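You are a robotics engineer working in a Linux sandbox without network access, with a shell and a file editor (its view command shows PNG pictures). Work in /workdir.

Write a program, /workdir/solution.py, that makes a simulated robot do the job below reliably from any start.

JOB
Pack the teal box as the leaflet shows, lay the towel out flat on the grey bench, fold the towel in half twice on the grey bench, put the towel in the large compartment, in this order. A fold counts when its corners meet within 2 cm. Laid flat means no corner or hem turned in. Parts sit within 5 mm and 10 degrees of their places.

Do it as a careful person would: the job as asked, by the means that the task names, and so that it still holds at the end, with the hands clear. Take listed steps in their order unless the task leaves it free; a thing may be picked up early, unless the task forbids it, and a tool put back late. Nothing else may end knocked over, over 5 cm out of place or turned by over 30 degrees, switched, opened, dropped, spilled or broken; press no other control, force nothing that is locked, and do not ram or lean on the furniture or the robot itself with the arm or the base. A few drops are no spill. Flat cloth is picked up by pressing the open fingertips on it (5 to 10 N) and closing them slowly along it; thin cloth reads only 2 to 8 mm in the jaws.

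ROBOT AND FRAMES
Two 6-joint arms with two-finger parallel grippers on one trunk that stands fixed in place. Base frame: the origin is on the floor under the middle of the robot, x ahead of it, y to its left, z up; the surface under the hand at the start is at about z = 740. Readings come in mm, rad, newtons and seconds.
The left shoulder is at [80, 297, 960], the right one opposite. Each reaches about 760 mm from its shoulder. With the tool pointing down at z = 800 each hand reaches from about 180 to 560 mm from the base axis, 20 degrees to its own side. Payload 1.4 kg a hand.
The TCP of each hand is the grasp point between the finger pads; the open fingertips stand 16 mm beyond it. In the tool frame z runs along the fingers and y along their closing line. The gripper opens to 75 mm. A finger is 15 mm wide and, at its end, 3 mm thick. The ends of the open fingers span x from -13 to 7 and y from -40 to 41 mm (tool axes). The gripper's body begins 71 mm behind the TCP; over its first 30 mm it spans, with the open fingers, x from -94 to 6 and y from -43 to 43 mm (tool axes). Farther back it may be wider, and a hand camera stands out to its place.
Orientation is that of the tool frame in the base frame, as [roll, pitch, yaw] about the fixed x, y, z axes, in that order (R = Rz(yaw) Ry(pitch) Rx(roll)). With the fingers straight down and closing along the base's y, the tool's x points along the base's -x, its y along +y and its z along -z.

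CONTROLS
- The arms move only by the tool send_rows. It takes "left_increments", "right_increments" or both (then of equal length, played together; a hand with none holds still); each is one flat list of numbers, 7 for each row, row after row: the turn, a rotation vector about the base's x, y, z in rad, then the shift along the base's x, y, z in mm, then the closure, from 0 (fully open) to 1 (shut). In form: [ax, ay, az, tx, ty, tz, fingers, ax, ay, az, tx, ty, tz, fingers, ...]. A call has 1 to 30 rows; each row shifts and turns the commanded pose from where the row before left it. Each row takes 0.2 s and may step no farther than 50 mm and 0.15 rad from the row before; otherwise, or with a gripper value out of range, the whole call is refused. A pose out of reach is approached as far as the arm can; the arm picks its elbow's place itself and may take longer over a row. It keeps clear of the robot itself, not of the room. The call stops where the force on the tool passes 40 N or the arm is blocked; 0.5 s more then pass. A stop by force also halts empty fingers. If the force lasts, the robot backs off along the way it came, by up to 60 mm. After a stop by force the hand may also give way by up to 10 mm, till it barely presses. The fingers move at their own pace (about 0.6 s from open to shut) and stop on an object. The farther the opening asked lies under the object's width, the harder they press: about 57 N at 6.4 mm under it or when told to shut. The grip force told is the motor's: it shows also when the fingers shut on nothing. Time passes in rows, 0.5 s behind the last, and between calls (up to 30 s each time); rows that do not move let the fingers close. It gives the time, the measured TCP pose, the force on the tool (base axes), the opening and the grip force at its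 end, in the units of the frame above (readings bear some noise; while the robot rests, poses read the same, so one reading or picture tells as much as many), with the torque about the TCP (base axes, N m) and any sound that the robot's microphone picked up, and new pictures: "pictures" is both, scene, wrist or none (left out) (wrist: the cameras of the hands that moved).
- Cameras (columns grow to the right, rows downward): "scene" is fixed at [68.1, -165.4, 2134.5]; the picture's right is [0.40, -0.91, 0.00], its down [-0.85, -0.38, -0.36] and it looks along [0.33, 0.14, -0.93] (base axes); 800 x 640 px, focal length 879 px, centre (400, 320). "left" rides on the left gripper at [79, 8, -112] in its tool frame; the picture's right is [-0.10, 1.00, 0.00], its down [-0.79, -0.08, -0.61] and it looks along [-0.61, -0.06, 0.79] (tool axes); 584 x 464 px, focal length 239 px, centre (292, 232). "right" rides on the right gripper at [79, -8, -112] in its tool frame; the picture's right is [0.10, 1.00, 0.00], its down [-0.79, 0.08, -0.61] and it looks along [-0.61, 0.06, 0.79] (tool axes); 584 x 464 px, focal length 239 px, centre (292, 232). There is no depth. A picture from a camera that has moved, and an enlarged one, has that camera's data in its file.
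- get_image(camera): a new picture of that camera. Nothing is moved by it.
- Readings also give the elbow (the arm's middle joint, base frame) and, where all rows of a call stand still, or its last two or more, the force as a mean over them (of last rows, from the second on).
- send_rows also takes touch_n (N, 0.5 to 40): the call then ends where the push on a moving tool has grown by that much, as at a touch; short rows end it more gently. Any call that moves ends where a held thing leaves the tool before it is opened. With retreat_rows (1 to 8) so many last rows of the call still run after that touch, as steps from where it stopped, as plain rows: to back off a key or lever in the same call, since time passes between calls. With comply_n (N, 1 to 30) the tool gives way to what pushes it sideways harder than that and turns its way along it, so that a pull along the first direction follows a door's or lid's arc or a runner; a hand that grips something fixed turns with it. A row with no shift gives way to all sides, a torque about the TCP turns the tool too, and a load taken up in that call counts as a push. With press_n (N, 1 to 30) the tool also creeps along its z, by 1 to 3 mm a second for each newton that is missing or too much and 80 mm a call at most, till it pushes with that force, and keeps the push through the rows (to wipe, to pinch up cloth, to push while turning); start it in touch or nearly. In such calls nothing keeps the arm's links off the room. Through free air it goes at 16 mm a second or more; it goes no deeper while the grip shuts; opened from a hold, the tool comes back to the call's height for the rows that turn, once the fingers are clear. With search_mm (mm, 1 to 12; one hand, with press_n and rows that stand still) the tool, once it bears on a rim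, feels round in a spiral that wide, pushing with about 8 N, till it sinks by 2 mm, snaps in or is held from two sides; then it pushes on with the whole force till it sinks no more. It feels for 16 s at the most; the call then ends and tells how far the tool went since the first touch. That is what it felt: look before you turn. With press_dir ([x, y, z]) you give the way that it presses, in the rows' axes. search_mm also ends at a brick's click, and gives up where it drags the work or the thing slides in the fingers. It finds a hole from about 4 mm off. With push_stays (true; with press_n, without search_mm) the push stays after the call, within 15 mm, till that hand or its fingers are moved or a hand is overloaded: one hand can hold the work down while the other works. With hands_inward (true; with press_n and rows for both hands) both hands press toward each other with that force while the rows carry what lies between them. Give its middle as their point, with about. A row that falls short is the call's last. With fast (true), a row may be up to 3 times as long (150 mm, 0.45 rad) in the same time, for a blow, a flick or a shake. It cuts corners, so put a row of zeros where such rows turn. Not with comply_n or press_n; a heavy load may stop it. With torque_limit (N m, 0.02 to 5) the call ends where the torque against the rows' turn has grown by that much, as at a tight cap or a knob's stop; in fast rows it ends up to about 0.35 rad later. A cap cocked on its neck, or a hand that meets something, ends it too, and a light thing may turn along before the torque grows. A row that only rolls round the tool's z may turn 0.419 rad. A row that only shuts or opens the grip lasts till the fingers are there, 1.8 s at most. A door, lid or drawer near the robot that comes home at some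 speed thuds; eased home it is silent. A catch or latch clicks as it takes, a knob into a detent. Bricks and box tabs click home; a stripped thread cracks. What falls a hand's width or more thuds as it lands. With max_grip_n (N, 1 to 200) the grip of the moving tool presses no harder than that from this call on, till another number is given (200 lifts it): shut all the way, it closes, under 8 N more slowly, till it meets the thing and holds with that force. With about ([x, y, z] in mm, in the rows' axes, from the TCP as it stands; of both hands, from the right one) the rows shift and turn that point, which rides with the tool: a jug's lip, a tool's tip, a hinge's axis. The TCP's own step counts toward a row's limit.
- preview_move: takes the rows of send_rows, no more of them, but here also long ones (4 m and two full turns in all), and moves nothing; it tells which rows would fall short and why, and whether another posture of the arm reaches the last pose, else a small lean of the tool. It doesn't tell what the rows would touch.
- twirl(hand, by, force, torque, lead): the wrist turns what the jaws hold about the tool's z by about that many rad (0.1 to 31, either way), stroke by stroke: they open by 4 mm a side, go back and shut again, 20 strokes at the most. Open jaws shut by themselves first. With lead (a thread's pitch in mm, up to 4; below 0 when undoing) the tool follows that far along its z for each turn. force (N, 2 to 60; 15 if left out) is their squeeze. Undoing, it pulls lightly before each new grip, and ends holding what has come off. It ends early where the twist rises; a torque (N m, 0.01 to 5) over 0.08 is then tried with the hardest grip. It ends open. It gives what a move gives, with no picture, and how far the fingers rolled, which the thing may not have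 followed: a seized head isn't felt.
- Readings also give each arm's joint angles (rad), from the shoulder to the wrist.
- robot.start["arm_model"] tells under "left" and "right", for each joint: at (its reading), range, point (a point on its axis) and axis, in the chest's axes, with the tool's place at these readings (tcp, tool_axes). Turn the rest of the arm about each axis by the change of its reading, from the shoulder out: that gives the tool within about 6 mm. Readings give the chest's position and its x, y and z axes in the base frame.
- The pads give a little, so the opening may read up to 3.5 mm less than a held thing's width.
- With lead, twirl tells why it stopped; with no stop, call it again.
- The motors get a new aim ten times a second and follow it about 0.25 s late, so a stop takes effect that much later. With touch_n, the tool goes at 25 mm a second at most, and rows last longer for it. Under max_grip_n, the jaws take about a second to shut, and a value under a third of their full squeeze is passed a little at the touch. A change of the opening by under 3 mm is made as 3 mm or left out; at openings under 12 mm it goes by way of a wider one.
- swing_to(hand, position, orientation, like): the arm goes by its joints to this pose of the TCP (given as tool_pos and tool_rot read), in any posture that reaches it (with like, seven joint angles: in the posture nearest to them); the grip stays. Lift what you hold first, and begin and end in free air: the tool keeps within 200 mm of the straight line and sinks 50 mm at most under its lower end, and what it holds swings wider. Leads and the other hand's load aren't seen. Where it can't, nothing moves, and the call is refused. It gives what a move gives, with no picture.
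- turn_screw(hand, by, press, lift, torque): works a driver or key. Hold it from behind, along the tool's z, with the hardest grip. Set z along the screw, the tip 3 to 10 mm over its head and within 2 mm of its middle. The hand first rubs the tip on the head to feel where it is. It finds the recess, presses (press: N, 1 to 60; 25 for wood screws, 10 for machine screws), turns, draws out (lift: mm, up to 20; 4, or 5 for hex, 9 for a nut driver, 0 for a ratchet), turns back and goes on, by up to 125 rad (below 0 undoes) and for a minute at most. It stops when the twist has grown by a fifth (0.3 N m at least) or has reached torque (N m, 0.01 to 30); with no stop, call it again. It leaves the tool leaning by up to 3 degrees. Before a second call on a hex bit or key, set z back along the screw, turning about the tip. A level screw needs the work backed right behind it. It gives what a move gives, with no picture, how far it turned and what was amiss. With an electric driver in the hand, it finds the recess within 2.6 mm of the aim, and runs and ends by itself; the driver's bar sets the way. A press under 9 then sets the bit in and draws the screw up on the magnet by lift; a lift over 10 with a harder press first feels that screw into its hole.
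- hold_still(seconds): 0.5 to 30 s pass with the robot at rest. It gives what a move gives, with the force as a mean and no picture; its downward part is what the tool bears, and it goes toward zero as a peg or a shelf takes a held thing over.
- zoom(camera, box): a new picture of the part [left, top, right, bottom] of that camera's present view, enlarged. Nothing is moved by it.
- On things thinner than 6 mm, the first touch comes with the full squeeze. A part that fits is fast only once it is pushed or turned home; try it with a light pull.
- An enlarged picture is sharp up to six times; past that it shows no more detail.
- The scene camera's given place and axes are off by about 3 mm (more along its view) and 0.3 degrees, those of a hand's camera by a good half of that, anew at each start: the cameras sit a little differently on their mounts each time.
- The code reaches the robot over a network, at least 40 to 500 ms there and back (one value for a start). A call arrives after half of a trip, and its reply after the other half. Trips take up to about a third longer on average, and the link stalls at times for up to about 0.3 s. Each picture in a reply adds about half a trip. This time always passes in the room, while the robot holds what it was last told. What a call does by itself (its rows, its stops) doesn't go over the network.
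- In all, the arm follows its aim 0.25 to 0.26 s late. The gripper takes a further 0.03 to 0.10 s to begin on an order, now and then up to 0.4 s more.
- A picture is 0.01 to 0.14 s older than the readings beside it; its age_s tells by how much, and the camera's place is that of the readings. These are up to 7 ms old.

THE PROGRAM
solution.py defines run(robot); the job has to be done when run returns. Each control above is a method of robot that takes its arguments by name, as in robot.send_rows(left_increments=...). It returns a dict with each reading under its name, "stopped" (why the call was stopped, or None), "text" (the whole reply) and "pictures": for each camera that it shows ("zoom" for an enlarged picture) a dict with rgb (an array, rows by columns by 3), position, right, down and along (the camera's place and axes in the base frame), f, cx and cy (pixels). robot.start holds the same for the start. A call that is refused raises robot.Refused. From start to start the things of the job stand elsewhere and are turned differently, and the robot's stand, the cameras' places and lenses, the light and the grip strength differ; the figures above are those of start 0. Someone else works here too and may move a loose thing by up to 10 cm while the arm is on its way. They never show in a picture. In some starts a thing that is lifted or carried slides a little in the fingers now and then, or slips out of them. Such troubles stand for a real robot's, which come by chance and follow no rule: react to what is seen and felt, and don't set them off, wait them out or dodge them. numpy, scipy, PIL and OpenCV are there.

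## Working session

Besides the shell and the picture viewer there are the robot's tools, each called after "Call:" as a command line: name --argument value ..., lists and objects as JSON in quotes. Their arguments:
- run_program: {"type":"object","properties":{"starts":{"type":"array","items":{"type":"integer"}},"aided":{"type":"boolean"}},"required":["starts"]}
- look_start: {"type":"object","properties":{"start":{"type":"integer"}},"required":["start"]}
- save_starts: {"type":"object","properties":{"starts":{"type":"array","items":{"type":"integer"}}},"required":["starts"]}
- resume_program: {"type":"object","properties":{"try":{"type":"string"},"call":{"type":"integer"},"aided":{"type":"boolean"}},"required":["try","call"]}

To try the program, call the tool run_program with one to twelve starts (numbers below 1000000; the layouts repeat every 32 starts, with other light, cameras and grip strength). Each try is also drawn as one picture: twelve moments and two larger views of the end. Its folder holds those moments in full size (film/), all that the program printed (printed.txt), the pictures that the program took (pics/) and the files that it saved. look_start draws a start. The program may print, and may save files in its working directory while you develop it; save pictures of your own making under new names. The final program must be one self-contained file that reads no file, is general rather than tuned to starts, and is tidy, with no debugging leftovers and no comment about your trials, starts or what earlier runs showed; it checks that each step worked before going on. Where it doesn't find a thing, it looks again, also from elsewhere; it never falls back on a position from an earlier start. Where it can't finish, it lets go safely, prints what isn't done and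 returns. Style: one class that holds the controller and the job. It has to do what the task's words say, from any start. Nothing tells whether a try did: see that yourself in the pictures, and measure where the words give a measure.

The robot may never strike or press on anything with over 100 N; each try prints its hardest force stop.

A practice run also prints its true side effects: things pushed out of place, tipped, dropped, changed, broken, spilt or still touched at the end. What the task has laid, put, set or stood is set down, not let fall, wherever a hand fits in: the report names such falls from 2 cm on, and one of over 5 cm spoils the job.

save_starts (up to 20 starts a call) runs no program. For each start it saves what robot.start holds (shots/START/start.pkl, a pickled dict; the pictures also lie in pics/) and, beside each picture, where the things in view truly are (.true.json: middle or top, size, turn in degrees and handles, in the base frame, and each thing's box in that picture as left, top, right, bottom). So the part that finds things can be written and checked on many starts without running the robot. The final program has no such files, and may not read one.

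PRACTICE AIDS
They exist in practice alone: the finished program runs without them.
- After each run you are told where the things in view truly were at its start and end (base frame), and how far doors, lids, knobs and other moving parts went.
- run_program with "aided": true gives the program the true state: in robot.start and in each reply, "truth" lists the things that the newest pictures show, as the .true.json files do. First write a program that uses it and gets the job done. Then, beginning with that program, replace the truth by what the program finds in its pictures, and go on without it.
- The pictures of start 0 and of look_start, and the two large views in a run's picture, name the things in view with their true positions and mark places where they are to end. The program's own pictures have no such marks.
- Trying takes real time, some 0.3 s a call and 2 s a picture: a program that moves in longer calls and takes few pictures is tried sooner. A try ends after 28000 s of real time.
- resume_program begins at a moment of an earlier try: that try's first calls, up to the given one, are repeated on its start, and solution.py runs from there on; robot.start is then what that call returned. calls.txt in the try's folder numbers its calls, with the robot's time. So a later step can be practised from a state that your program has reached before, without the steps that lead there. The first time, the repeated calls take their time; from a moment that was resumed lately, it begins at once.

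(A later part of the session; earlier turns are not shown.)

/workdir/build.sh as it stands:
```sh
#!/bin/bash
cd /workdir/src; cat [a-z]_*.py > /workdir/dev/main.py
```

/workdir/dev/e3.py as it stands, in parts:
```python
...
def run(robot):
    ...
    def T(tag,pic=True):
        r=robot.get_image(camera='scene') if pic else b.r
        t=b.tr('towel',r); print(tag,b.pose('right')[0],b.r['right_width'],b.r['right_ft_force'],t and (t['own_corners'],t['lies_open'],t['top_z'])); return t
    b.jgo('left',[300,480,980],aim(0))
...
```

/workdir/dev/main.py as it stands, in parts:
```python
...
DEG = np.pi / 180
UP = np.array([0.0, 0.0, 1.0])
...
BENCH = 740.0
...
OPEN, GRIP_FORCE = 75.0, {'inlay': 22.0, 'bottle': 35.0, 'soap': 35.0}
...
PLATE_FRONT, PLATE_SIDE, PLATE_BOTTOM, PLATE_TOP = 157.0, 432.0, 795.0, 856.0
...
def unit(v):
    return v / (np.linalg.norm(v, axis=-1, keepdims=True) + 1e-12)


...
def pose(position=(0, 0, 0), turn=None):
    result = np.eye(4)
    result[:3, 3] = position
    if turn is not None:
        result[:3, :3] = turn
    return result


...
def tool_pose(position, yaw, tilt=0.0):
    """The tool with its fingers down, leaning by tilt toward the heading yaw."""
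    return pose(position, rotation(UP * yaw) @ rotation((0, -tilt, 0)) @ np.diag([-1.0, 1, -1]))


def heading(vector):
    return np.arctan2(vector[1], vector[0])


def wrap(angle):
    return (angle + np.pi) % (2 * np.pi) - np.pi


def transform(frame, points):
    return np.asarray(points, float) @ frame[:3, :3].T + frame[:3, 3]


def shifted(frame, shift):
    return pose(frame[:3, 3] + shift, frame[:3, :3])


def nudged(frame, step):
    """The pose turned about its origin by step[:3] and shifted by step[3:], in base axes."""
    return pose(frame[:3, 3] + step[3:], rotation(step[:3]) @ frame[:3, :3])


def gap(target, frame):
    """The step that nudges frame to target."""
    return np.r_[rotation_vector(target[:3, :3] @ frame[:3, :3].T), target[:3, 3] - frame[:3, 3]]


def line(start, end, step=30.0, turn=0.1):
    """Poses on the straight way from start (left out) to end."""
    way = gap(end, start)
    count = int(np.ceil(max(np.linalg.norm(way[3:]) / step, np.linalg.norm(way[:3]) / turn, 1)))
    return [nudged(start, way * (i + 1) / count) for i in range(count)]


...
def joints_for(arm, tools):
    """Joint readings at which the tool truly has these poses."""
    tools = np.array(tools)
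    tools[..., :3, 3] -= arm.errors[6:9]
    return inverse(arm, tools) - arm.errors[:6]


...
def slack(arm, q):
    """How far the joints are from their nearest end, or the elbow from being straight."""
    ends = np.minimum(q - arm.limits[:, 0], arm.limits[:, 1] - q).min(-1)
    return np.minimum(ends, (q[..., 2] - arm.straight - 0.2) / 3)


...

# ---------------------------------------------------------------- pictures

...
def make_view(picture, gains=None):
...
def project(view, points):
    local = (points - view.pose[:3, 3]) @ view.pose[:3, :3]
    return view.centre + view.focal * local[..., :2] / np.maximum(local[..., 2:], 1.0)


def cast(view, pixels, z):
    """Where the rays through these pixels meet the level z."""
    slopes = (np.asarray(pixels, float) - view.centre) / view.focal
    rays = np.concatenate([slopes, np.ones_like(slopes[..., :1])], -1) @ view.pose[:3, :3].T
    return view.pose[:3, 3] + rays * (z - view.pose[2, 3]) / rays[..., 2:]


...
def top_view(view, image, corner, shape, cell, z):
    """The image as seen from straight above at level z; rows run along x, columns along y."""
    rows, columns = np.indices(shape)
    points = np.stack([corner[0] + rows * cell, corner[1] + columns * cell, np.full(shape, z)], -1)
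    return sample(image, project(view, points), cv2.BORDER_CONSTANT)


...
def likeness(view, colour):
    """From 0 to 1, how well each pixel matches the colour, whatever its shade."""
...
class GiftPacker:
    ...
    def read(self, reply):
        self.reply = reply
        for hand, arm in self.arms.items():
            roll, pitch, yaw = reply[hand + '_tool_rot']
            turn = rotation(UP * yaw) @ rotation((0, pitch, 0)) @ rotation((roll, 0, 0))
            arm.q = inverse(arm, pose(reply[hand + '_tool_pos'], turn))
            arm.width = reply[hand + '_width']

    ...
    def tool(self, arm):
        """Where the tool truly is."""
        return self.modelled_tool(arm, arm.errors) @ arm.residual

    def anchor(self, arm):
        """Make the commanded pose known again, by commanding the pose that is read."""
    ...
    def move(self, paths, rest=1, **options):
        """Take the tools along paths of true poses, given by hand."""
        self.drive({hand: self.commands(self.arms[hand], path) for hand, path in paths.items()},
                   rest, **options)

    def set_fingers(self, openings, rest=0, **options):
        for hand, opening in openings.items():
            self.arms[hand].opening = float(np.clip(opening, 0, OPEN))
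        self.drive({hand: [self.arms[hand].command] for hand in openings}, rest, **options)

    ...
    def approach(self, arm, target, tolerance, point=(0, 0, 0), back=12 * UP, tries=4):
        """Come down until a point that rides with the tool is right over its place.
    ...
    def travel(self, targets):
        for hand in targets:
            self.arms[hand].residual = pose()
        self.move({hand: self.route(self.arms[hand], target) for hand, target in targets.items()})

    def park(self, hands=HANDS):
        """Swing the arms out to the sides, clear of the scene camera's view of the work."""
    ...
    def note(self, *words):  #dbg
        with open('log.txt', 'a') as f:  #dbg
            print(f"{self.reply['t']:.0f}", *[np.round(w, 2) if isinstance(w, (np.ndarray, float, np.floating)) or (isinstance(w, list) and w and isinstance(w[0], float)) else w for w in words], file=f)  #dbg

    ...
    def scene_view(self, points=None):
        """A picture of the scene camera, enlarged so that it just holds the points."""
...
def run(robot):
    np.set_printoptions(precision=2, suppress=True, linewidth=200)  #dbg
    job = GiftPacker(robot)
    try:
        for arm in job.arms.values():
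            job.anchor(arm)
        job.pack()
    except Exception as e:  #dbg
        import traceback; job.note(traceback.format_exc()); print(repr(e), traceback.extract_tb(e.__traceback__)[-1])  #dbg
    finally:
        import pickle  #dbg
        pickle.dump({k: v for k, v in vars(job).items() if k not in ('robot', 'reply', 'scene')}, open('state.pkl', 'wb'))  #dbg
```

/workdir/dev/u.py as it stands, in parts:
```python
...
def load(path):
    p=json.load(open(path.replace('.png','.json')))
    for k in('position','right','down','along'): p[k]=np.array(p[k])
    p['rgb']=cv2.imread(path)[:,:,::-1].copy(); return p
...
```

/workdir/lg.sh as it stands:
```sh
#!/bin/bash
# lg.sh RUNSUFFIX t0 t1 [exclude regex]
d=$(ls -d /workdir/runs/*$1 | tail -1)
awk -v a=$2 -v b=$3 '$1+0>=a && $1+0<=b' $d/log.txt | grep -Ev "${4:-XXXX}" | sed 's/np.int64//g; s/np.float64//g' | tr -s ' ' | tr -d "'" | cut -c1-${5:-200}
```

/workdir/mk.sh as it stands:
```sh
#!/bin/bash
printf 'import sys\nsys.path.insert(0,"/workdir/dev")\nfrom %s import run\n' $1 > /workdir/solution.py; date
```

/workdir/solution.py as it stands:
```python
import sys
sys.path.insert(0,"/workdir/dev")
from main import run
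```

View /workdir/dev/t.jpg

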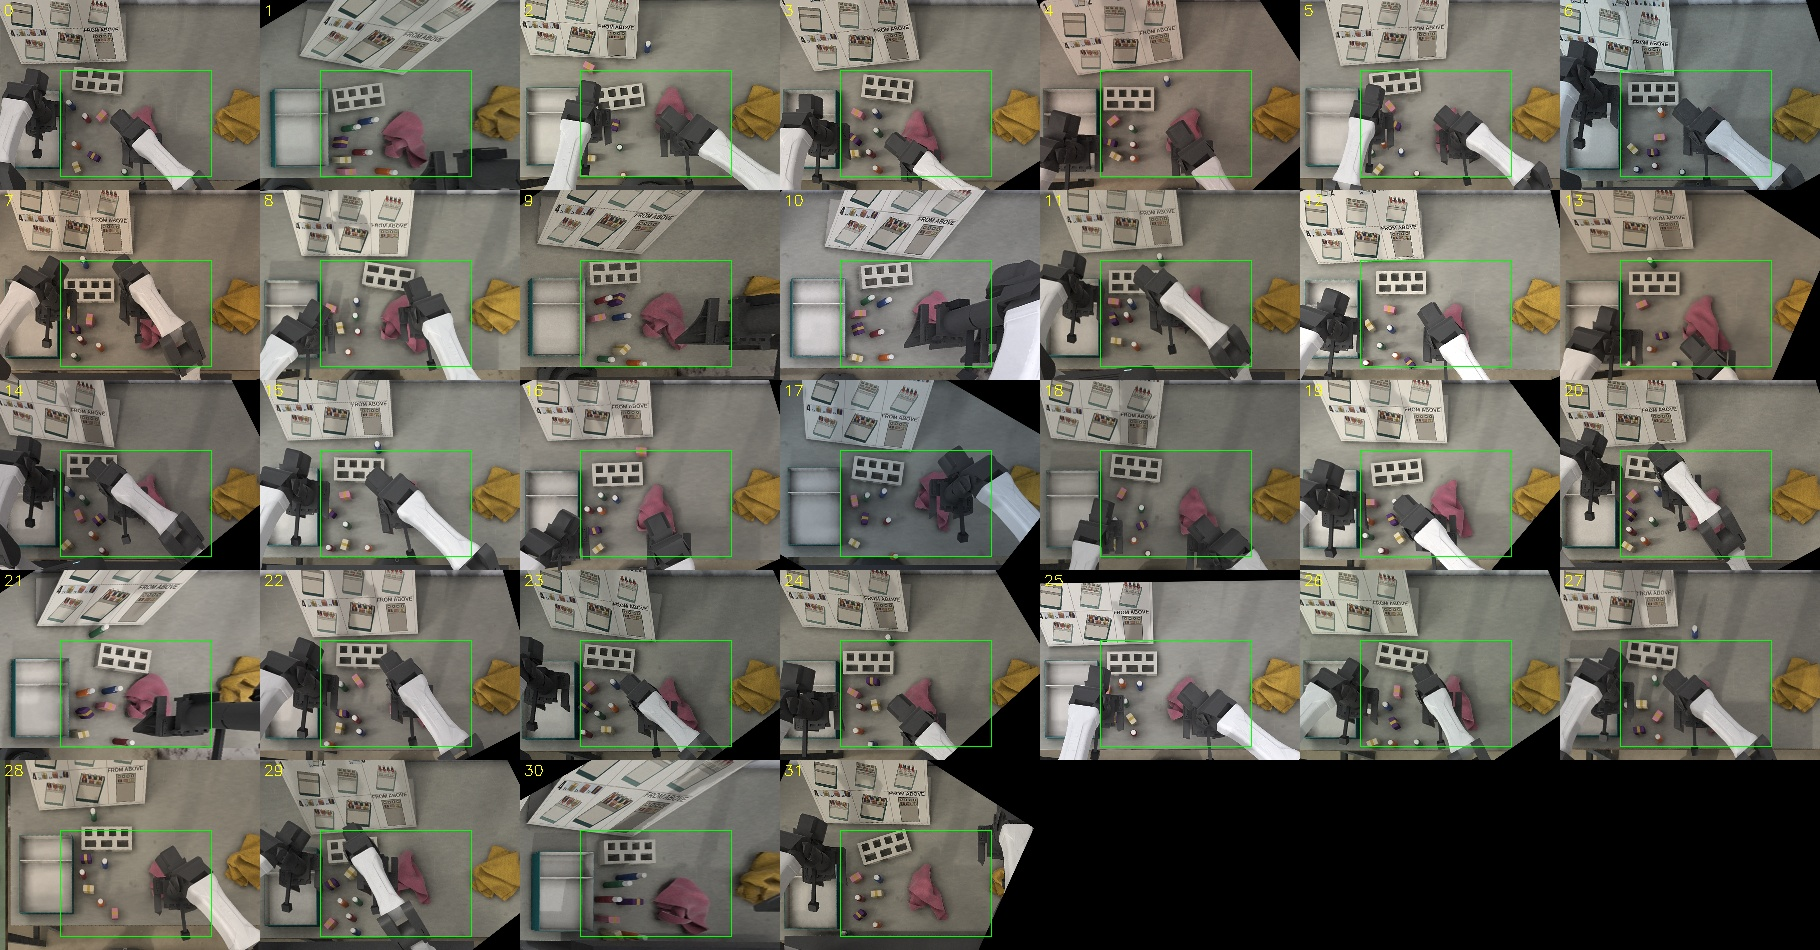

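```bash
cd /workdir; cat > src/h_towel.py <<'E'

    # ------------------------------------------------------------ handling cloth

    def work_area(self):
        """The free part of the bench beside the box: near, far, right and left limit."""
        x, y = self.box.pose[:2, 3]
        return max(x - 175, PLATE_FRONT + 40), x + 215, y - 680, y - 125

    def hand_pose(self, arm, tip, yaw=None, freedom=90):
        """A pose in reach with the fingertips at tip, near the heading yaw and leaning little."""
        radial = heading(tip - arm.base)
        yaw = radial if yaw is None else yaw
        most = np.interp(tip[2], (BENCH + 10, BENCH + 90), (55, 100))
        ways = np.array(list(itertools.product(range(-freedom, freedom + 1, 10), np.arange(0, most, 5))))
        tools = np.array([tool_pose(tip, yaw + turn * DEG, tilt * DEG) for turn, tilt in ways])
        tools = tools @ pose(-TIP)
        q = joints_for(arm, tools)
        cost = ((ways[:, 0] / 30) ** 2 + (ways[:, 1] / 45) ** 2 + (q[:, 4] - np.pi / 2) ** 2 * 2
                + (q[:, 5] / 2) ** 2 + np.maximum(12 - slack(arm, q) / DEG, 0) ** 2 / 12)
        return tools[cost.argmin()]

    def tip(self, arm):
        return transform(self.tool(arm), TIP)

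    def carry(self, ways, step=25.0, rest=1, **options):
        """Take the fingertips through the given places (point, heading), the hands in step."""
        tools = {hand: [self.tool(self.arms[hand])] + [self.hand_pose(self.arms[hand], np.array(tip, float), yaw, 40)
                                                       for tip, yaw in way] for hand, way in ways.items()}
        paths = {hand: [] for hand in ways}
        for legs in zip(*(zip(listed, listed[1:]) for listed in tools.values())):
            count = max(len(line(start, end, step)) for start, end in legs)
            for hand, (start, end) in zip(ways, legs):
                start, end = start @ pose(TIP), end @ pose(TIP)
                paths[hand] += [nudged(start, gap(end, start) * (i + 1) / count) @ pose(-TIP)
                                for i in range(count)]
        self.move(paths, rest, **options)

    def press(self, arm, openings, force=7.0):
        """Press the fingertips on the bench while the fingers go through these openings."""
        rows = [value for opening in openings for value in (0, 0, 0, 0, 0, 0, 1 - opening / OPEN)]
        self.read(self.robot.send_rows(**{arm.hand + '_increments': rows}, press_n=force,
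                                       press_dir=[0, 0, -1], max_grip_n=200))
        self.note('press', arm.hand, self.tip(arm), arm.width, self.reply[arm.hand + '_ft_force'], self.reply['stopped'])  #dbg
        arm.opening = openings[-1]

    def pinch(self, arm, spot, yaw, opening=40.0, height=10.0):
        arm.opening = opening
        target = self.hand_pose(arm, np.r_[spot[:2], BENCH + 3], yaw)
        self.travel({arm.hand: shifted(target, UP * (height + 30))})
        self.approach(arm, shifted(target, UP * height), 4.0, tries=2)
        self.note('pinch', arm.hand, spot, heading(-target[:, 0]) / DEG, np.arccos(-target[2, 2]) / DEG)  #dbg
        self.press(arm, [opening] * (8 + int(height / 3)))
        self.press(arm, list(np.linspace(opening, 0, 9)) + [0, 0])
        self.anchor(arm)

    def release(self, arms, opening=40.0):
        for arm in arms:
            arm.opening = opening
        self.set_fingers({arm.hand: opening for arm in arms}, 2)
        self.move({arm.hand: line(self.tool(arm), shifted(self.tool(arm), UP * 70), 12) for arm in arms})
E
sed -i "s/^HOVER, TRAVEL_HEIGHT, SPARE = .*/&\nTIP = np.array([0.0, 0.0, 16.0])/" src/a_head.py; ./build.sh
cat > dev/xb.py <<'E'
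from main import *
import main, pickle, os, traceback, glob
np.set_printoptions(precision=1, suppress=True, linewidth=200)
class X(GiftPacker):
    def __init__(s, robot, state):
        import __main__
        vars(s).update(scene_lift=0.0); vars(s).update(pickle.load(open(glob.glob(f'/workdir/runs/{state}*/state.pkl')[0],'rb'))); s.robot=robot; s.read(robot.start); s.scene_view()
        os.makedirs('ov',exist_ok=True)
    def snap(s, tag, hands=()):
        n,f,r,l=s.work_area()
        pts=np.array([(x,y,z) for x in (n-40,f+30) for y in (r,l+30) for z in (740,)])
        pixels, whole = project(s.scene, pts), s.scene.size
        size = whole * np.clip(((pixels.max(0) - pixels.min(0)) / whole).max(), 1 / 6, 1)
        low = np.clip((pixels.max(0) + pixels.min(0) - size) / 2, 0, whole - size)
        reply = s.robot.zoom(camera='scene', box=[round(v) for v in (*low, *(low + size))])
        v = make_view(reply['pictures']['zoom'], s.scene.gains); v.pose[2,3]+=s.scene_lift
        s.T=next((t for t in reply.get('truth') or [] if t['name']=='towel'),None)
        s.corner=np.array([n-50,r-30]); shape=(500,640)
        top=top_view(v,v.image,s.corner,shape,1.0,743); m=top_view(v,likeness(v,'towel'),s.corner,shape,1.0,743)>0.3
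        k,lab,st,_=cv2.connectedComponentsWithStats(np.uint8(m)); s.mask=lab==1+st[1:,4].argmax()
        s.outline=max(cv2.findContours(np.uint8(s.mask),cv2.RETR_EXTERNAL,cv2.CHAIN_APPROX_NONE)[0],key=len)[:,0,::-1]+s.corner
        im=np.uint8(np.clip(top[::-1,::-1,::-1]*1.35,0,255)).copy()
        if s.T:
            for i,c in enumerate(s.T['own_corners']):
                u=cast(v,project(v,np.array(c)),743)[:2]-s.corner; u=(int(shape[1]-1-u[1]),int(shape[0]-1-u[0])); cv2.circle(im,u,2,(0,255,0),-1); cv2.putText(im,f'{i}:{c[2]-740:.0f}',u,0,.5,(0,255,0),1)
            s.note('TOWEL',tag,s.T['own_corners'],s.T['lies_open'],s.T['top_z'],int(s.mask.sum()))
        cv2.putText(im,f"{reply['t']:.0f} {tag}",(3,18),0,.6,(0,255,255),1)
        cv2.imwrite(f"ov/{reply['t']:06.1f}.jpg",im)
        for h in hands: s.hsnap(h,tag)
    def hsnap(s,h,tag):
        reply=s.robot.get_image(camera=h); im=cv2.resize(reply['pictures'][h]['rgb'][::-1,::-1,::-1],(640,500)); im=cv2.convertScaleAbs(im,alpha=1.2)
        cv2.putText(im,f"{reply['t']:.0f} {tag} {h}",(3,18),0,.6,(0,255,255),1); cv2.imwrite(f"ov/{reply['t']:06.1f}{h[0]}.jpg",im)
    def inward(s,p,d=25):
        pts=np.argwhere(s.mask)+s.corner; near=pts[np.linalg.norm(pts-p,axis=1)<45]; u=unit(near.mean(0)-p); return p+d*u,u
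    def yaw_for(s,arm,p,u):
        rad=heading(np.r_[p,0]-arm.base); return rad+wrap(2*(heading(u)-rad))/2
    def save(s): pickle.dump({k: v for k, v in vars(s).items() if k not in ('robot', 'reply', 'scene')}, open('state.pkl', 'wb'))
def wrapped(f,state):
    def run(robot):
        s=X(robot,state)
        try: f(s)
        except Exception as e: print(traceback.format_exc())
        s.save()
    return run
E
cat > dev/x1.py <<'E'
from xb import *
def f(s):
    L,R=s.arms['left'],s.arms['right']; n,fa,r,l=s.work_area(); mx=(n+fa)/2
    s.snap('start'); c=np.argwhere(s.mask).mean(0)+s.corner
    p=s.outline[np.linalg.norm(s.outline-c,axis=1).argmax()]; g,u=s.inward(p)
    s.pinch(R,g,s.yaw_for(R,g,u)); s.hsnap('right','pinched')
    s.carry({'right':[((*g,850),None),((mx,l-150,1050),None),((mx,l-110,1190),None)]}); s.snap('hang')
    s.carry({'right':[((mx,l-130,1130),None),((mx,r+170,830),None),((mx,r+40,750),None)]}); s.snap('laid',['right'])
    s.release([R]); s.park(); s.snap('free')
    p=s.outline[np.linalg.norm(s.outline-(mx,r+40),axis=1).argmax()]; g,u=s.inward(p)
    s.pinch(L,g,s.yaw_for(L,g,u)); s.hsnap('left','pinched')
    s.carry({'left':[((*g,850),None),((mx,r+250,1050),None),((mx,r+130,1190),None)]}); s.snap('hang')
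    s.carry({'left':[((mx,r+150,1130),None),((mx,l-170,830),None),((mx,l-40,750),None)]}); s.snap('laid',['left'])
    s.release([L]); s.park(); s.snap('free')
run=wrapped(f,'018_start0')
E
cat > dev/om.py <<'E'
"""om.py run cols width [t0 t1] -> t.jpg of ov/*.jpg"""
import sys,glob,cv2,numpy as np,os
a=sys.argv; d=sorted(glob.glob('/workdir/runs/*'+a[1]+'*'))[-1]; cols,w=int(a[2]),int(a[3])
fs=sorted(glob.glob(d+'/ov/*.jpg')); t0,t1=(float(a[4]),float(a[5])) if len(a)>5 else (0,1e9)
fs=[f for f in fs if t0<=float(os.path.basename(f)[:6])<=t1]
ims=[cv2.resize(cv2.imread(f),(w,int(w*500/640)),interpolation=cv2.INTER_AREA) for f in fs]
while len(ims)%cols: ims.append(ims[0]*0)
cv2.imwrite('/workdir/dev/t.jpg',np.vstack([np.hstack(ims[i:i+cols]) for i in range(0,len(ims),cols)]),[1,88]); print(d,len(fs))
E
tail -2 runs/018_start0/calls.txt | cut -c1-200; ./mk.sh x1
```

```text
281 502.2 s send_rows
282 502.3 s zoom
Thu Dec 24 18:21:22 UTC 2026
```

Call:
resume_program --try "018_start0" --call 282 --aided true

```text
start 0: the program ran to its end; ended at 503 s after 2 calls; force stops 0; side effects: none; picture: runs/020_start0/film.png
truly, at the start (base frame, mm): foam inlay middle [635.0, 134.0, 750.0], turned 85.0 degrees; orange lotion bottle middle [376.0, 214.0, 772.0], turned 136.0 degrees; blue lotion bottle middle [534.0, 235.0, 772.0], turned -24.0 degrees; green lotion bottle middle [272.0, 22.0, 772.0], turned -104.0 degrees; red lotion bottle middle [483.0, 174.0, 772.0], turned 137.0 degrees; purple wrapped soap middle [333.0, 145.0, 762.0], turned 62.0 degrees; pink wrapped soap middle [491.0, 114.0, 762.0], turned 138.0 degrees; cream wrapped soap middle [290.0, 210.0, 762.0], turned 22.0 degrees; towel middle [428.0, -43.0, 762.0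], its own corners [[413.0, 33.0, 766.0], [473.0, -33.0, 743.0], [455.0, 34.0, 743.0], [333.0, -156.0, 744.0]], 27% lying open; grey bench top [595.0, -230.0, 740.0], turned -90.0 degrees; large compartment top [392.0, 380.0, 744.0], turned -90.0 degrees; teal box middle [440.0, 380.0, 758.0], turned -90.0 degrees; pink sample box middle [445.0, 605.0, 748.0], turned 0.0 degrees; white mailer right inner wall middle [310.0, 621.0, 741.0], turned to 0.0 degrees (shut 90.0, open 0.0)
truly, at the end (base frame, mm): foam inlay middle [538.0, 378.0, 754.0], turned -90.0 degrees; orange lotion bottle middle [559.0, 448.0, 776.0], turned 106.0 degrees; blue lotion bottle middle [560.0, 402.0, 776.0], turned -8.0 degrees; green lotion bottle middle [558.0, 354.0, 776.0], turned 15.0 degrees; red lotion bottle middle [558.0, 308.0, 776.0], turned -177.0 degrees; purple wrapped soap middle [516.0, 441.0, 766.0], turned 90.0 degrees; pink wrapped soap middle [517.0, 378.0, 766.0], turned 90.0 degrees; cream wrapped soap middle [516.0, 315.0, 766.0], turned 90.0 degrees; towel middle [428.0, -43.0, 762.0], its own corners [[413.0, 33.0, 766.0], [473.0, -33.0, 743.0], [455.0, 34.0, 743.0], [333.0, -156.0, 744.0]], 27% lying open; grey bench top [595.0, -230.0, 740.0], turned -90.0 degrees; large compartment top [390.0, 379.0, 744.0], turned -90.0 degrees; white mailer right inner wall middle [310.0, 621.0, 741.0], turned to 0.0 degrees (shut 90.0, open 0.0); white mailer right wall top middle [310.0, 655.0, 741.0], turned to 0.0 degrees (shut 90.0, open 0.0); white mailer right outer wall middle [310.0, 690.0, 741.0], turned to -0.0 degrees (shut 90.0, open 0.0); white mailer right back ear middle [396.0, 700.0, 741.0], turned to 0.0 degrees (shut 90.0, open 0.0); pink sample box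 middle [445.0, 605.0, 748.0], turned 0.0 degrees
truly, parts that move: white mailer right inner wall turns from 90 (shut) to 0 (open) degrees: 0 at the start, 0 to 0 on the way, 0 at the end; white mailer right wall top turns from 90 (shut) to 0 (open) degrees: 0 at the start, 0 to 0 on the way, 0 at the end; white mailer right outer wall turns from 90 (shut) to 0 (open) degrees: -0 at the start, -0 to -0 on the way, -0 at the end; white mailer right back ear turns from 90 (shut) to 0 (open) degrees: 0 at the start, 0 to 0 on the way, 0 at the end; white mailer right lid wing turns from 90 (shut) to 0 (open) degrees: 0 at the start, 0 to 0 on the way, 0 at the end
Traceback (most recent call last):
  File "/workdir/dev/xb.py", line 41, in run
    try: f(s)
         ~^^^
  File "/workdir/dev/x1.py", line 4, in f
    s.snap('start'); c=np.argwhere(s.mask).mean(0)+s.corner
    ~~~~~~^^^^^^^^^
  File "/workdir/dev/xb.py", line 27, in snap
    cv2.putText(im,f"{reply['t']:.0f} {tag}",(3,18),0,.6,(0,255,255),1)
                      ~~~~~^^^^^
KeyError: 't'
```

```bash
cd /workdir; sed -i "s/{reply\['t'\]:.0f}/{s.reply['t']:.0f}/g; s/{reply\['t'\]:06.1f}/{s.reply['t']:06.1f}/g" dev/xb.py
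```

```text
(no output)
```

Call:
resume_program --try "018_start0" --call 282 --aided true

```text
start 0: the program ran to its end; ended at 592 s after 34 calls; force stops 0; side effects: none; picture: runs/021_start0/film.png
truly, at the start (base frame, mm): foam inlay middle [635.0, 134.0, 750.0], turned 85.0 degrees; orange lotion bottle middle [376.0, 214.0, 772.0], turned 136.0 degrees; blue lotion bottle middle [534.0, 235.0, 772.0], turned -24.0 degrees; green lotion bottle middle [272.0, 22.0, 772.0], turned -104.0 degrees; red lotion bottle middle [483.0, 174.0, 772.0], turned 137.0 degrees; purple wrapped soap middle [333.0, 145.0, 762.0], turned 62.0 degrees; pink wrapped soap middle [491.0, 114.0, 762.0], turned 138.0 degrees; cream wrapped soap middle [290.0, 210.0, 762.0], turned 22.0 degrees; towel middle [428.0, -43.0, 762.0], its own corners [[413.0, 33.0, 766.0], [473.0, -33.0, 743.0], [455.0, 34.0, 743.0], [333.0, -156.0, 744.0]], 27% lying open; grey bench top [595.0, -230.0, 740.0], turned -90.0 degrees; large compartment top [392.0, 380.0, 744.0], turned -90.0 degrees; teal box middle [440.0, 380.0, 758.0], turned -90.0 degrees; pink sample box middle [445.0, 605.0, 748.0], turned 0.0 degrees; white mailer right inner wall middle [310.0, 621.0, 741.0], turned to 0.0 degrees (shut 90.0, open 0.0)
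truly, at the end (base frame, mm): foam inlay middle [538.0, 378.0, 754.0], turned -90.0 degrees; orange lotion bottle middle [559.0, 448.0, 776.0], turned 106.0 degrees; blue lotion bottle middle [560.0, 402.0, 776.0], turned -8.0 degrees; green lotion bottle middle [558.0, 354.0, 776.0], turned 15.0 degrees; red lotion bottle middle [558.0, 308.0, 776.0], turned -177.0 degrees; purple wrapped soap middle [516.0, 441.0, 766.0], turned 90.0 degrees; pink wrapped soap middle [517.0, 378.0, 766.0], turned 90.0 degrees; cream wrapped soap middle [516.0, 315.0, 766.0], turned 90.0 degrees; towel middle [482.0, 34.0, 752.0], its own corners [[452.0, 234.0, 754.0], [489.0, 43.0, 743.0], [522.0, -172.0, 743.0], [490.0, 64.0, 743.0]], 45% lying open; grey bench top [595.0, -230.0, 740.0], turned -90.0 degrees; large compartment top [390.0, 379.0, 744.0], turned -90.0 degrees; white mailer right inner wall middle [310.0, 621.0, 741.0], turned to 0.0 degrees (shut 90.0, open 0.0); white mailer right wall top middle [310.0, 655.0, 741.0], turned to 0.0 degrees (shut 90.0, open 0.0); white mailer right outer wall middle [310.0, 690.0, 741.0], turned to -0.0 degrees (shut 90.0, open 0.0); white mailer right back ear middle [396.0, 700.0, 741.0], turned to 0.0 degrees (shut 90.0, open 0.0); pink sample box middle [445.0, 605.0, 748.0], turned 0.0 degrees
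truly, parts that move: white mailer right inner wall turns from 90 (shut) to 0 (open) degrees: 0 at the start, 0 to 0 on the way, 0 at the end; white mailer right front ear turns from 90 (shut) to 0 (open) degrees: -0 at the start, -0 to -0 on the way, -0 at the end; white mailer right wall top turns from 90 (shut) to 0 (open) degrees: 0 at the start, 0 to 0 on the way, 0 at the end; white mailer right outer wall turns from 90 (shut) to 0 (open) degrees: -0 at the start, -0 to -0 on the way, -0 at the end; white mailer front wall turns from 90 (shut) to 0 (open) degrees: 0 at the start, 0 to 0 on the way, 0 at the end; white mailer right back ear turns from 90 (shut) to 0 (open) degrees: 0 at the start, 0 to 0 on the way, 0 at the end
```

```bash
cd /workdir; ./lg.sh 021_start0 0 9999; python dev/om.py 021 3 560
```

```text
502 TOWEL start [[413.0, 33.0, 766.0], [473.0, -33.0, 743.0], [455.0, 34.0, 743.0], [333.0, -156.0, 744.0]] 0.27 795.0 22641
513 approach [ 0.1 -0.1 0.2]
513 pinch right [ 335.6 -137.7] 72.97 0.0
516 press right [ 335.1 -137.5 742.7] 39.9 [-0.1 0.7 8.4] None
524 press right [ 337.7 -139.5 743.4] 3.1 [-0.7 1.4 7.7] None
531 TOWEL hang [[515.0, 186.0, 940.0], [518.0, 133.0, 911.0], [419.0, 146.0, 1085.0], [395.0, 163.0, 1143.0]] 0.14 1240.0 1622
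538 TOWEL laid [[507.0, 3.0, 749.0], [501.0, -3.0, 743.0], [653.0, -165.0, 744.0], [446.0, -174.0, 772.0]] 0.46 786.0 35973
546 TOWEL free [[507.0, 3.0, 749.0], [501.0, -3.0, 743.0], [653.0, -165.0, 744.0], [451.0, -172.0, 778.0]] 0.48 786.0 40967
557 approach [ 0.8 2.3 -2.8]
557 pinch left [495.6 -26.7] -92.77 25.0
560 press left [495.5 -29.4 747.3] 40.2 [-2.2 1.5 6.5] None
569 press left [494.5 -31.4 747. ] 5.2 [-3. 2. 9.1] None
576 TOWEL hang [[445.0, -146.0, 1160.0], [533.0, -183.0, 933.0], [455.0, -235.0, 811.0], [520.0, -207.0, 951.0]] 0.11 1193.0 19010
583 TOWEL laid [[441.0, 218.0, 771.0], [489.0, 43.0, 743.0], [522.0, -172.0, 743.0], [490.0, 64.0, 743.0]] 0.44 779.0 38382
592 TOWEL free [[452.0, 234.0, 754.0], [489.0, 43.0, 743.0], [522.0, -172.0, 743.0], [490.0, 64.0, 743.0]] 0.45 782.0 39551
/workdir/runs/021_start0 11
```

View /workdir/dev/t.jpg

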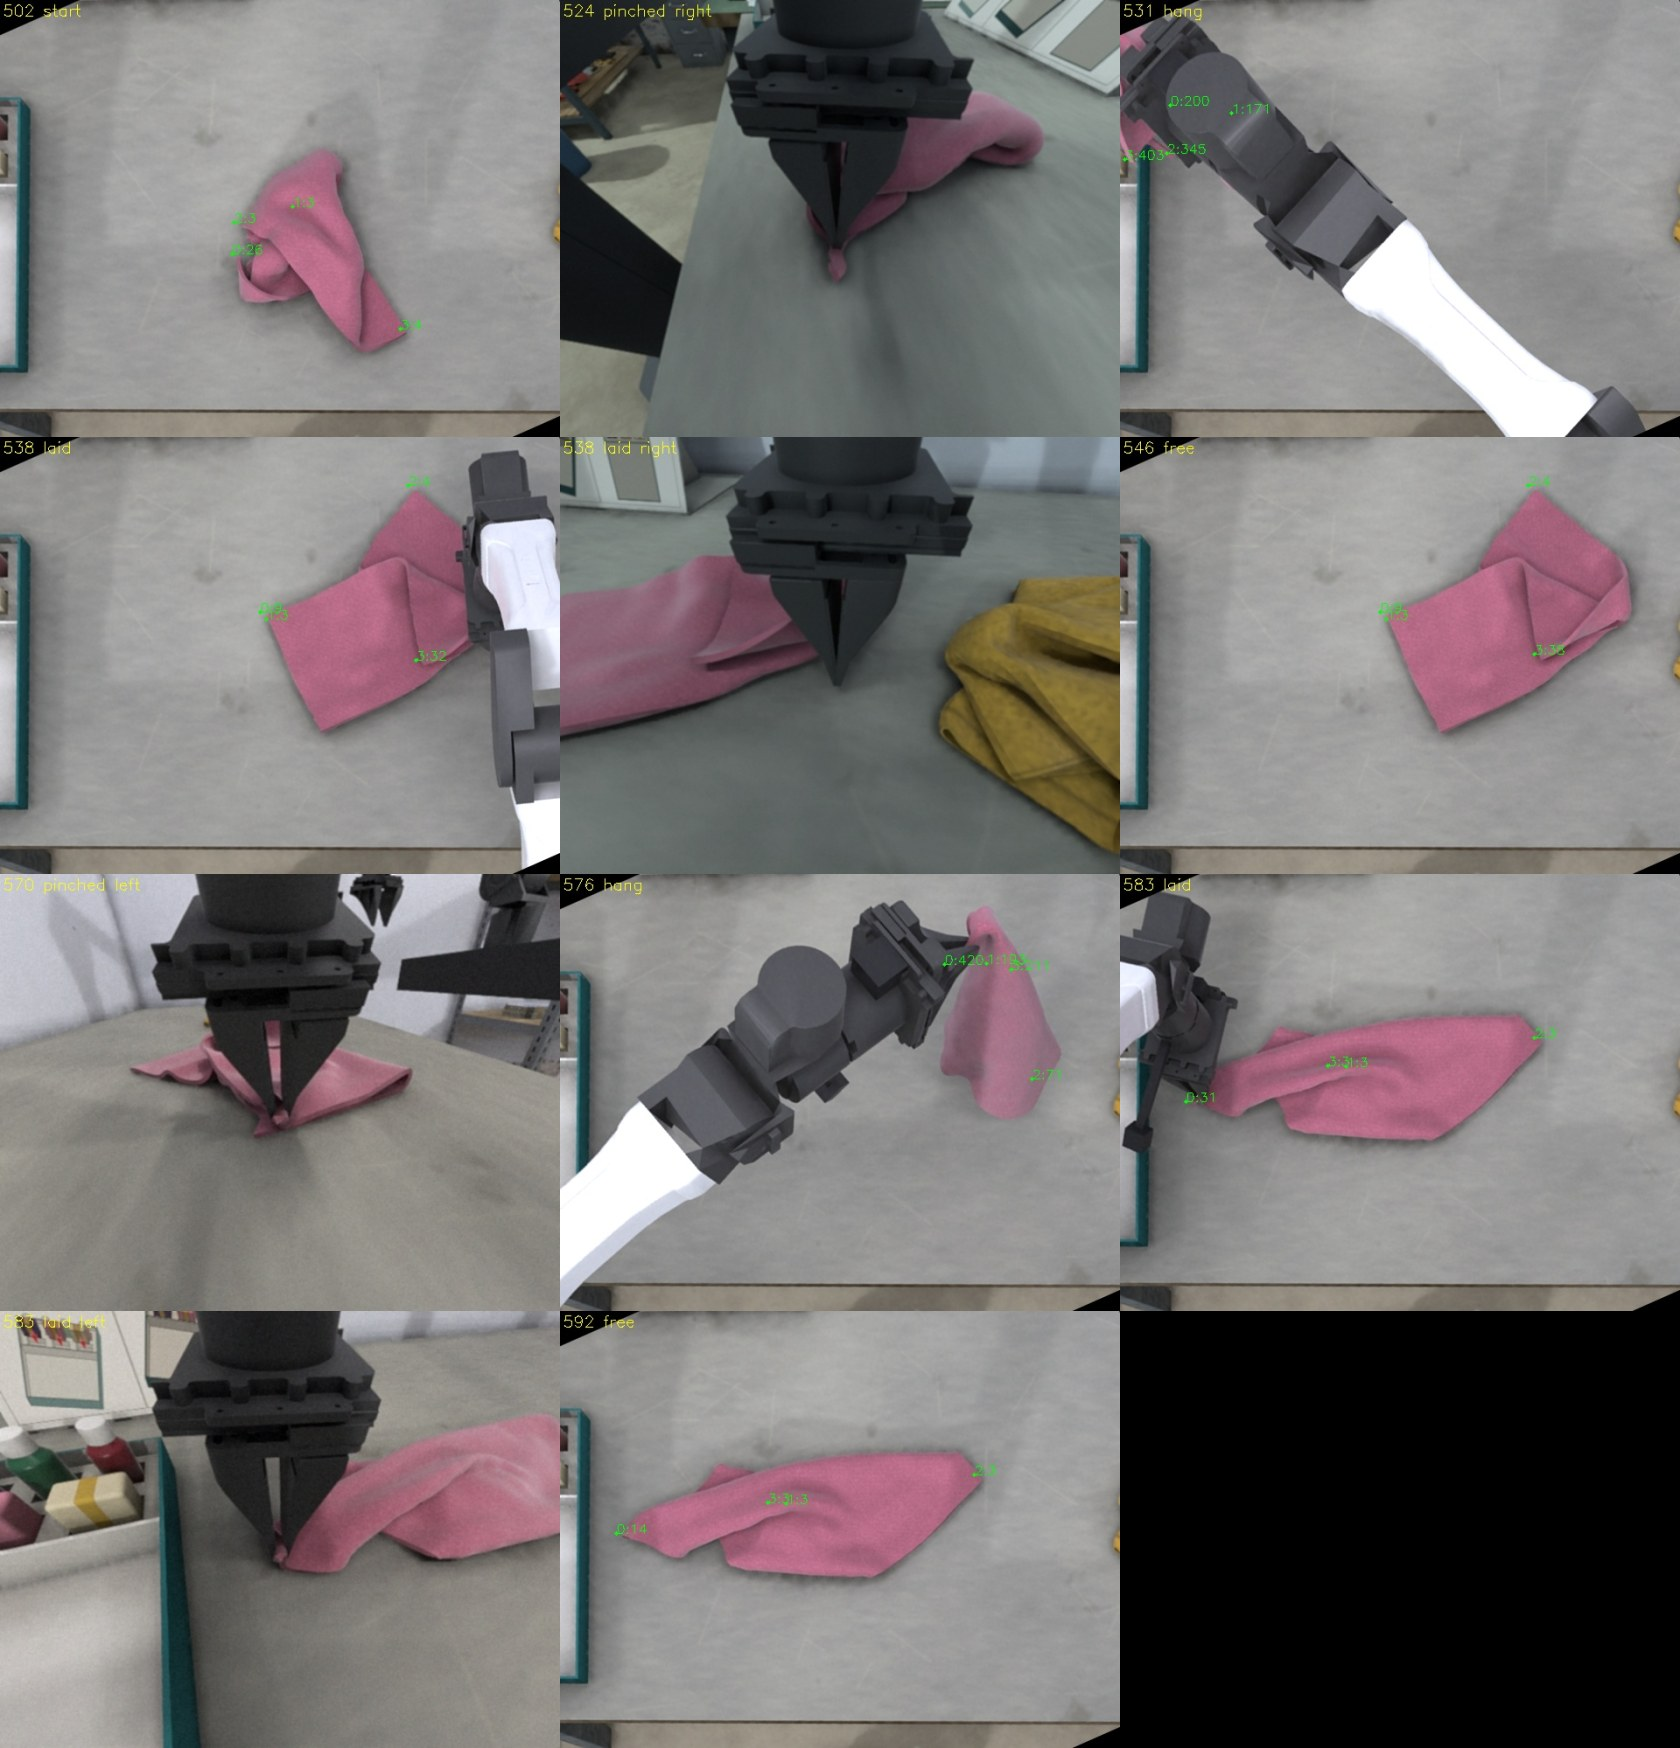

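```bash
cd /workdir; which gcc g++ cc clang; cat > dev/x2.py <<'E'
from xb import *
def two(s,pl,pr,span,far,tag):
    L,R=s.arms['left'],s.arms['right']; n,fa,r,l=s.work_area(); my=(r+l)/2
    gs=[]
    for arm,p in ((L,pl),(R,pr)):
        g,u=s.inward(p); s.pinch(arm,g,s.yaw_for(arm,g,u)); gs.append(g)
    s.carry({'left':[((*gs[0],800),None)],'right':[((*gs[1],800),None)]})
    d=min(np.linalg.norm(gs[0]-gs[1]),span-50); x=n+60
    s.carry({'left':[((x+60,my+d/2,950),None),((x,my+d/2,1080),None)],'right':[((x+60,my-d/2,950),None),((x,my-d/2,1080),None)]})
    while d<span+15:
        d+=12; s.carry({'left':[((x,my+d/2,1080),None)],'right':[((x,my-d/2,1080),None)]},rest=3)
        s.note('stretch',d,np.linalg.norm(s.tip(L)-s.tip(R)),s.reply['left_ft_force'],s.reply['right_ft_force'],L.width,R.width)
        if s.reply['right_ft_force'][1]-s.reply['left_ft_force'][1]>22: break
    s.snap(tag+' hang',['left'])
    d=np.linalg.norm(s.tip(L)-s.tip(R))-10
    s.carry({h:[((x-20,my+k*d/2,740+far),None),((x+far*.55,my+k*d/2,830),None),((x+far,my+k*d/2,752),None)] for h,k in (('left',1),('right',-1))})
    s.snap(tag+' laid')
    s.release([L,R]); s.park(); s.snap(tag+' free')
def f(s):
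    s.snap('start')
    two(s,s.outline[s.outline[:,1].argmax()],s.outline[s.outline[:,1].argmin()],375,230,'diag')
    two(s,s.outline[s.outline[:,1].argmax()],s.outline[s.outline[:,0].argmin()],265,300,'side')
run=wrapped(f,'021_start0')
E
./mk.sh x2; tail -1 runs/021_start0/calls.txt; head -3 runs/021_start0/calls.txt
```

```text
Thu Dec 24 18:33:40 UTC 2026
316 591.9 s zoom
1 0.9 s swing_to
2 1.8 s swing_to
3 6.5 s send_rowswhich: no gcc in (/usr/local/sbin:/usr/local/bin:/usr/sbin:/usr/bin:/sbin:/bin)
which: no g++ in (/usr/local/sbin:/usr/local/bin:/usr/sbin:/usr/bin:/sbin:/bin)
which: no cc in (/usr/local/sbin:/usr/local/bin:/usr/sbin:/usr/bin:/sbin:/bin)
which: no clang in (/usr/local/sbin:/usr/local/bin:/usr/sbin:/usr/bin:/sbin:/bin)
```

Call:
resume_program --try "021_start0" --call 316 --aided true

```text
start 0: the program ran to its end; ended at 729 s after 53 calls; force stops 0; side effects: face towel is still touched; picture: runs/022_start0/film.png
truly, at the start (base frame, mm): foam inlay middle [635.0, 134.0, 750.0], turned 85.0 degrees; orange lotion bottle middle [376.0, 214.0, 772.0], turned 136.0 degrees; blue lotion bottle middle [534.0, 235.0, 772.0], turned -24.0 degrees; green lotion bottle middle [272.0, 22.0, 772.0], turned -104.0 degrees; red lotion bottle middle [483.0, 174.0, 772.0], turned 137.0 degrees; purple wrapped soap middle [333.0, 145.0, 762.0], turned 62.0 degrees; pink wrapped soap middle [491.0, 114.0, 762.0], turned 138.0 degrees; cream wrapped soap middle [290.0, 210.0, 762.0], turned 22.0 degrees; towel middle [428.0, -43.0, 762.0], its own corners [[413.0, 33.0, 766.0], [473.0, -33.0, 743.0], [455.0, 34.0, 743.0], [333.0, -156.0, 744.0]], 27% lying open; grey bench top [595.0, -230.0, 740.0], turned -90.0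 degrees; large compartment top [392.0, 380.0, 744.0], turned -90.0 degrees; teal box middle [440.0, 380.0, 758.0], turned -90.0 degrees; pink sample box middle [445.0, 605.0, 748.0], turned 0.0 degrees; white mailer right inner wall middle [310.0, 621.0, 741.0], turned to 0.0 degrees (shut 90.0, open 0.0)
truly, at the end (base frame, mm): foam inlay middle [538.0, 378.0, 754.0], turned -90.0 degrees; orange lotion bottle middle [559.0, 448.0, 776.0], turned 106.0 degrees; blue lotion bottle middle [560.0, 403.0, 776.0], turned -8.0 degrees; green lotion bottle middle [558.0, 354.0, 776.0], turned 15.0 degrees; red lotion bottle middle [558.0, 308.0, 776.0], turned -177.0 degrees; purple wrapped soap middle [516.0, 441.0, 766.0], turned 90.0 degrees; pink wrapped soap middle [518.0, 378.0, 766.0], turned 90.0 degrees; cream wrapped soap middle [516.0, 315.0, 766.0], turned 90.0 degrees; towel middle [343.0, 107.0, 896.0], its own corners [[307.0, 136.0, 1101.0], [275.0, 100.0, 833.0], [372.0, 93.0, 748.0], [299.0, 123.0, 832.0]], 12% lying open; grey bench top [595.0, -230.0, 740.0], turned -90.0 degrees; large compartment top [390.0, 379.0, 744.0], turned -90.0 degrees; teal box middle [438.0, 379.0, 758.0], turned -90.0 degrees
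truly, parts that move: white mailer right inner wall turns from 90 (shut) to 0 (open) degrees: 0 at the start, 0 to 0 on the way, 0 at the end; white mailer right front ear turns from 90 (shut) to 0 (open) degrees: -0 at the start, -0 to -0 on the way, -0 at the end; white mailer right wall top turns from 90 (shut) to 0 (open) degrees: 0 at the start, 0 to 0 on the way, 0 at the end; white mailer right outer wall turns from 90 (shut) to 0 (open) degrees: -0 at the start, -0 to -0 on the way, -0 at the end; white mailer front wall turns from 90 (shut) to 0 (open) degrees: 0 at the start, 0 to 0 on the way, 0 at the end; white mailer right back ear turns from 90 (shut) to 0 (open) degrees: 0 at the start, 0 to 0 on the way, 0 at the end
Traceback (most recent call last):
  File "/workdir/dev/xb.py", line 41, in run
    try: f(s)
         ~^^^
  File "/workdir/dev/x2.py", line 22, in f
    two(s,s.outline[s.outline[:,1].argmax()],s.outline[s.outline[:,0].argmin()],265,300,'side')
    ~~~^^^^^^^^^^^^^^^^^^^^^^^^^^^^^^^^^^^^^^^^^^^^^^^^^^^^^^^^^^^^^^^^^^^^^^^^^^^^^^^^^^^^^^^^
  File "/workdir/dev/x2.py", line 11, in two
    d+=12; s.carry({'left':[((x,my+d/2,1080),None)],'right':[((x,my-d/2,1080),None)]},rest=3)
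           ~~~~~~~^^^^^^^^^^^^^^^^^^^^^^^^^^^^^^^^^^^^^^^^^^^^^^^^^^^^^^^^^^^^^^^^^^^^^^^^^^^
  File "/workdir/dev/main.py", line 1487, in carry
    self.move(paths, rest, **options)
    ~~~~~~~~~^^^^^^^^^^^^^^^^^^^^^^^^
  File "/workdir/dev/main.py", line 902, in move
    self.drive({hand: self.commands(self.arms[hand], path) for hand, path in paths.items()},
    ~~~~~~~~~~^^^^^^^^^^^^^^^^^^^^^^^^^^^^^^^^^^^^^^^^^^^^^^^^^^^^^^^^^^^^^^^^^^^^^^^^^^^^^^
  File "/workdir/dev/main.py", line 881, in drive
    if self.play(commands, rest, options):
       ~~~~~~~~~^^^^^^^^^^^^^^^^^^^^^^^^^
  File "/workdir/dev/main.py", line 873, in play
    raise Setback(f'the arm was stopped: {stopped}')
main.Setback: the arm was stopped: stopped in row 4 (right hand): the held thing left the tool; the commanded pose is now the measured one
```

```bash
cd /workdir; ./lg.sh 022_start0 0 9999 approach; python dev/om.py 022 3 560
```

```text
592 TOWEL start [[452.0, 234.0, 754.0], [489.0, 43.0, 743.0], [522.0, -172.0, 743.0], [490.0, 64.0, 743.0]] 0.45 782.0 39552
602 pinch left [459.8 206. ] -77.38 0.0
605 press left [460.3 205.5 741.2] 39.9 [-1.4 -1. 7.3] None
610 press left [458.6 206.7 741.2] 4.5 [-0.9 -2.2 8.5] None
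623 pinch right [ 517.6 -155.6] 89.33 5.0
626 press right [ 520.9 -157.1 741.8] 40.2 [-1.2 1.4 6.3] None
639 press right [ 521.2 -157.2 741.8] 4.2 [-0.8 1. 9.3] None
649 stretch 337 332.39 [-0.7 -0.5 1.3] [-0.6 0.4 0.8] 4.5 3.8
650 stretch 349 347.03 [ 0.8 -1.4 -0.1] [0.8 0.7 0.9] 4.5 3.8
652 stretch 361 356.54 [ 1.2 -2.2 1.3] [1.3 0.1 2.5] 4.5 3.8
654 stretch 373 366.43 [ 0.6 -3.5 0.8] [1.3 2.3 1.7] 4.5 3.8
655 stretch 385 378.11 [ 1. -3.3 0.8] [0.6 3.3 2.6] 4.5 3.8
656 stretch 397 385.61 [-0.2 -4.7 1. ] [1.6 4.9 1.7] 4.5 3.8
656 TOWEL diag hang [[297.0, 180.0, 1070.0], [337.0, -10.0, 932.0], [297.0, -219.0, 1068.0], [355.0, -10.0, 955.0]] 0.14 1114.0 24577
662 TOWEL diag laid [[525.0, 165.0, 745.0], [396.0, -13.0, 749.0], [530.0, -205.0, 745.0], [433.0, -13.0, 743.0]] 0.48 780.0 42586
672 TOWEL diag free [[598.0, 189.0, 759.0], [396.0, -13.0, 749.0], [569.0, -234.0, 755.0], [433.0, -14.0, 743.0]] 0.55 759.0 47855
682 pinch left [598.4 159.7] -68.95 30.0
685 press left [597.7 157.2 743. ] 40.2 [-2.7 -0.1 7.1] None
690 press left [598.9 157.7 742.7] 3.8 [-3.9 -1.1 7.7] None
699 pinch right [418.3 -20.5] 0.2 5.0
702 press right [418.7 -17. 742.4] 39.9 [-0.3 -0.9 6.5] None
710 press right [421.9 -11.5 742.5] 4.5 [-1. 0.1 7.5] None
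720 stretch 227 227.21 [ 0.5 -1.1 1.5] [1.7 1. 1.5] 3.8 2.8
721 stretch 239 237.23 [ 2.2 -2.3 1.5] [0.7 0.3 1.3] 3.8 2.8
722 stretch 251 246.11 [ 0.5 -2.2 2.2] [0.9 1.8 2.1] 3.8 2.8
724 stretch 263 252.77 [ 0.9 -3. 2. ] [1.2 2.4 0.5] 3.8 3.1
725 stretch 275 257.71 [ 1.6 -4.6 1.7] [1.3 4.3 1. ] 3.8 3.1
727 halt stopped in row 4 (right hand): the held thing left the tool; the commanded pose is now the measured one []
/workdir/runs/022_start0 5
```

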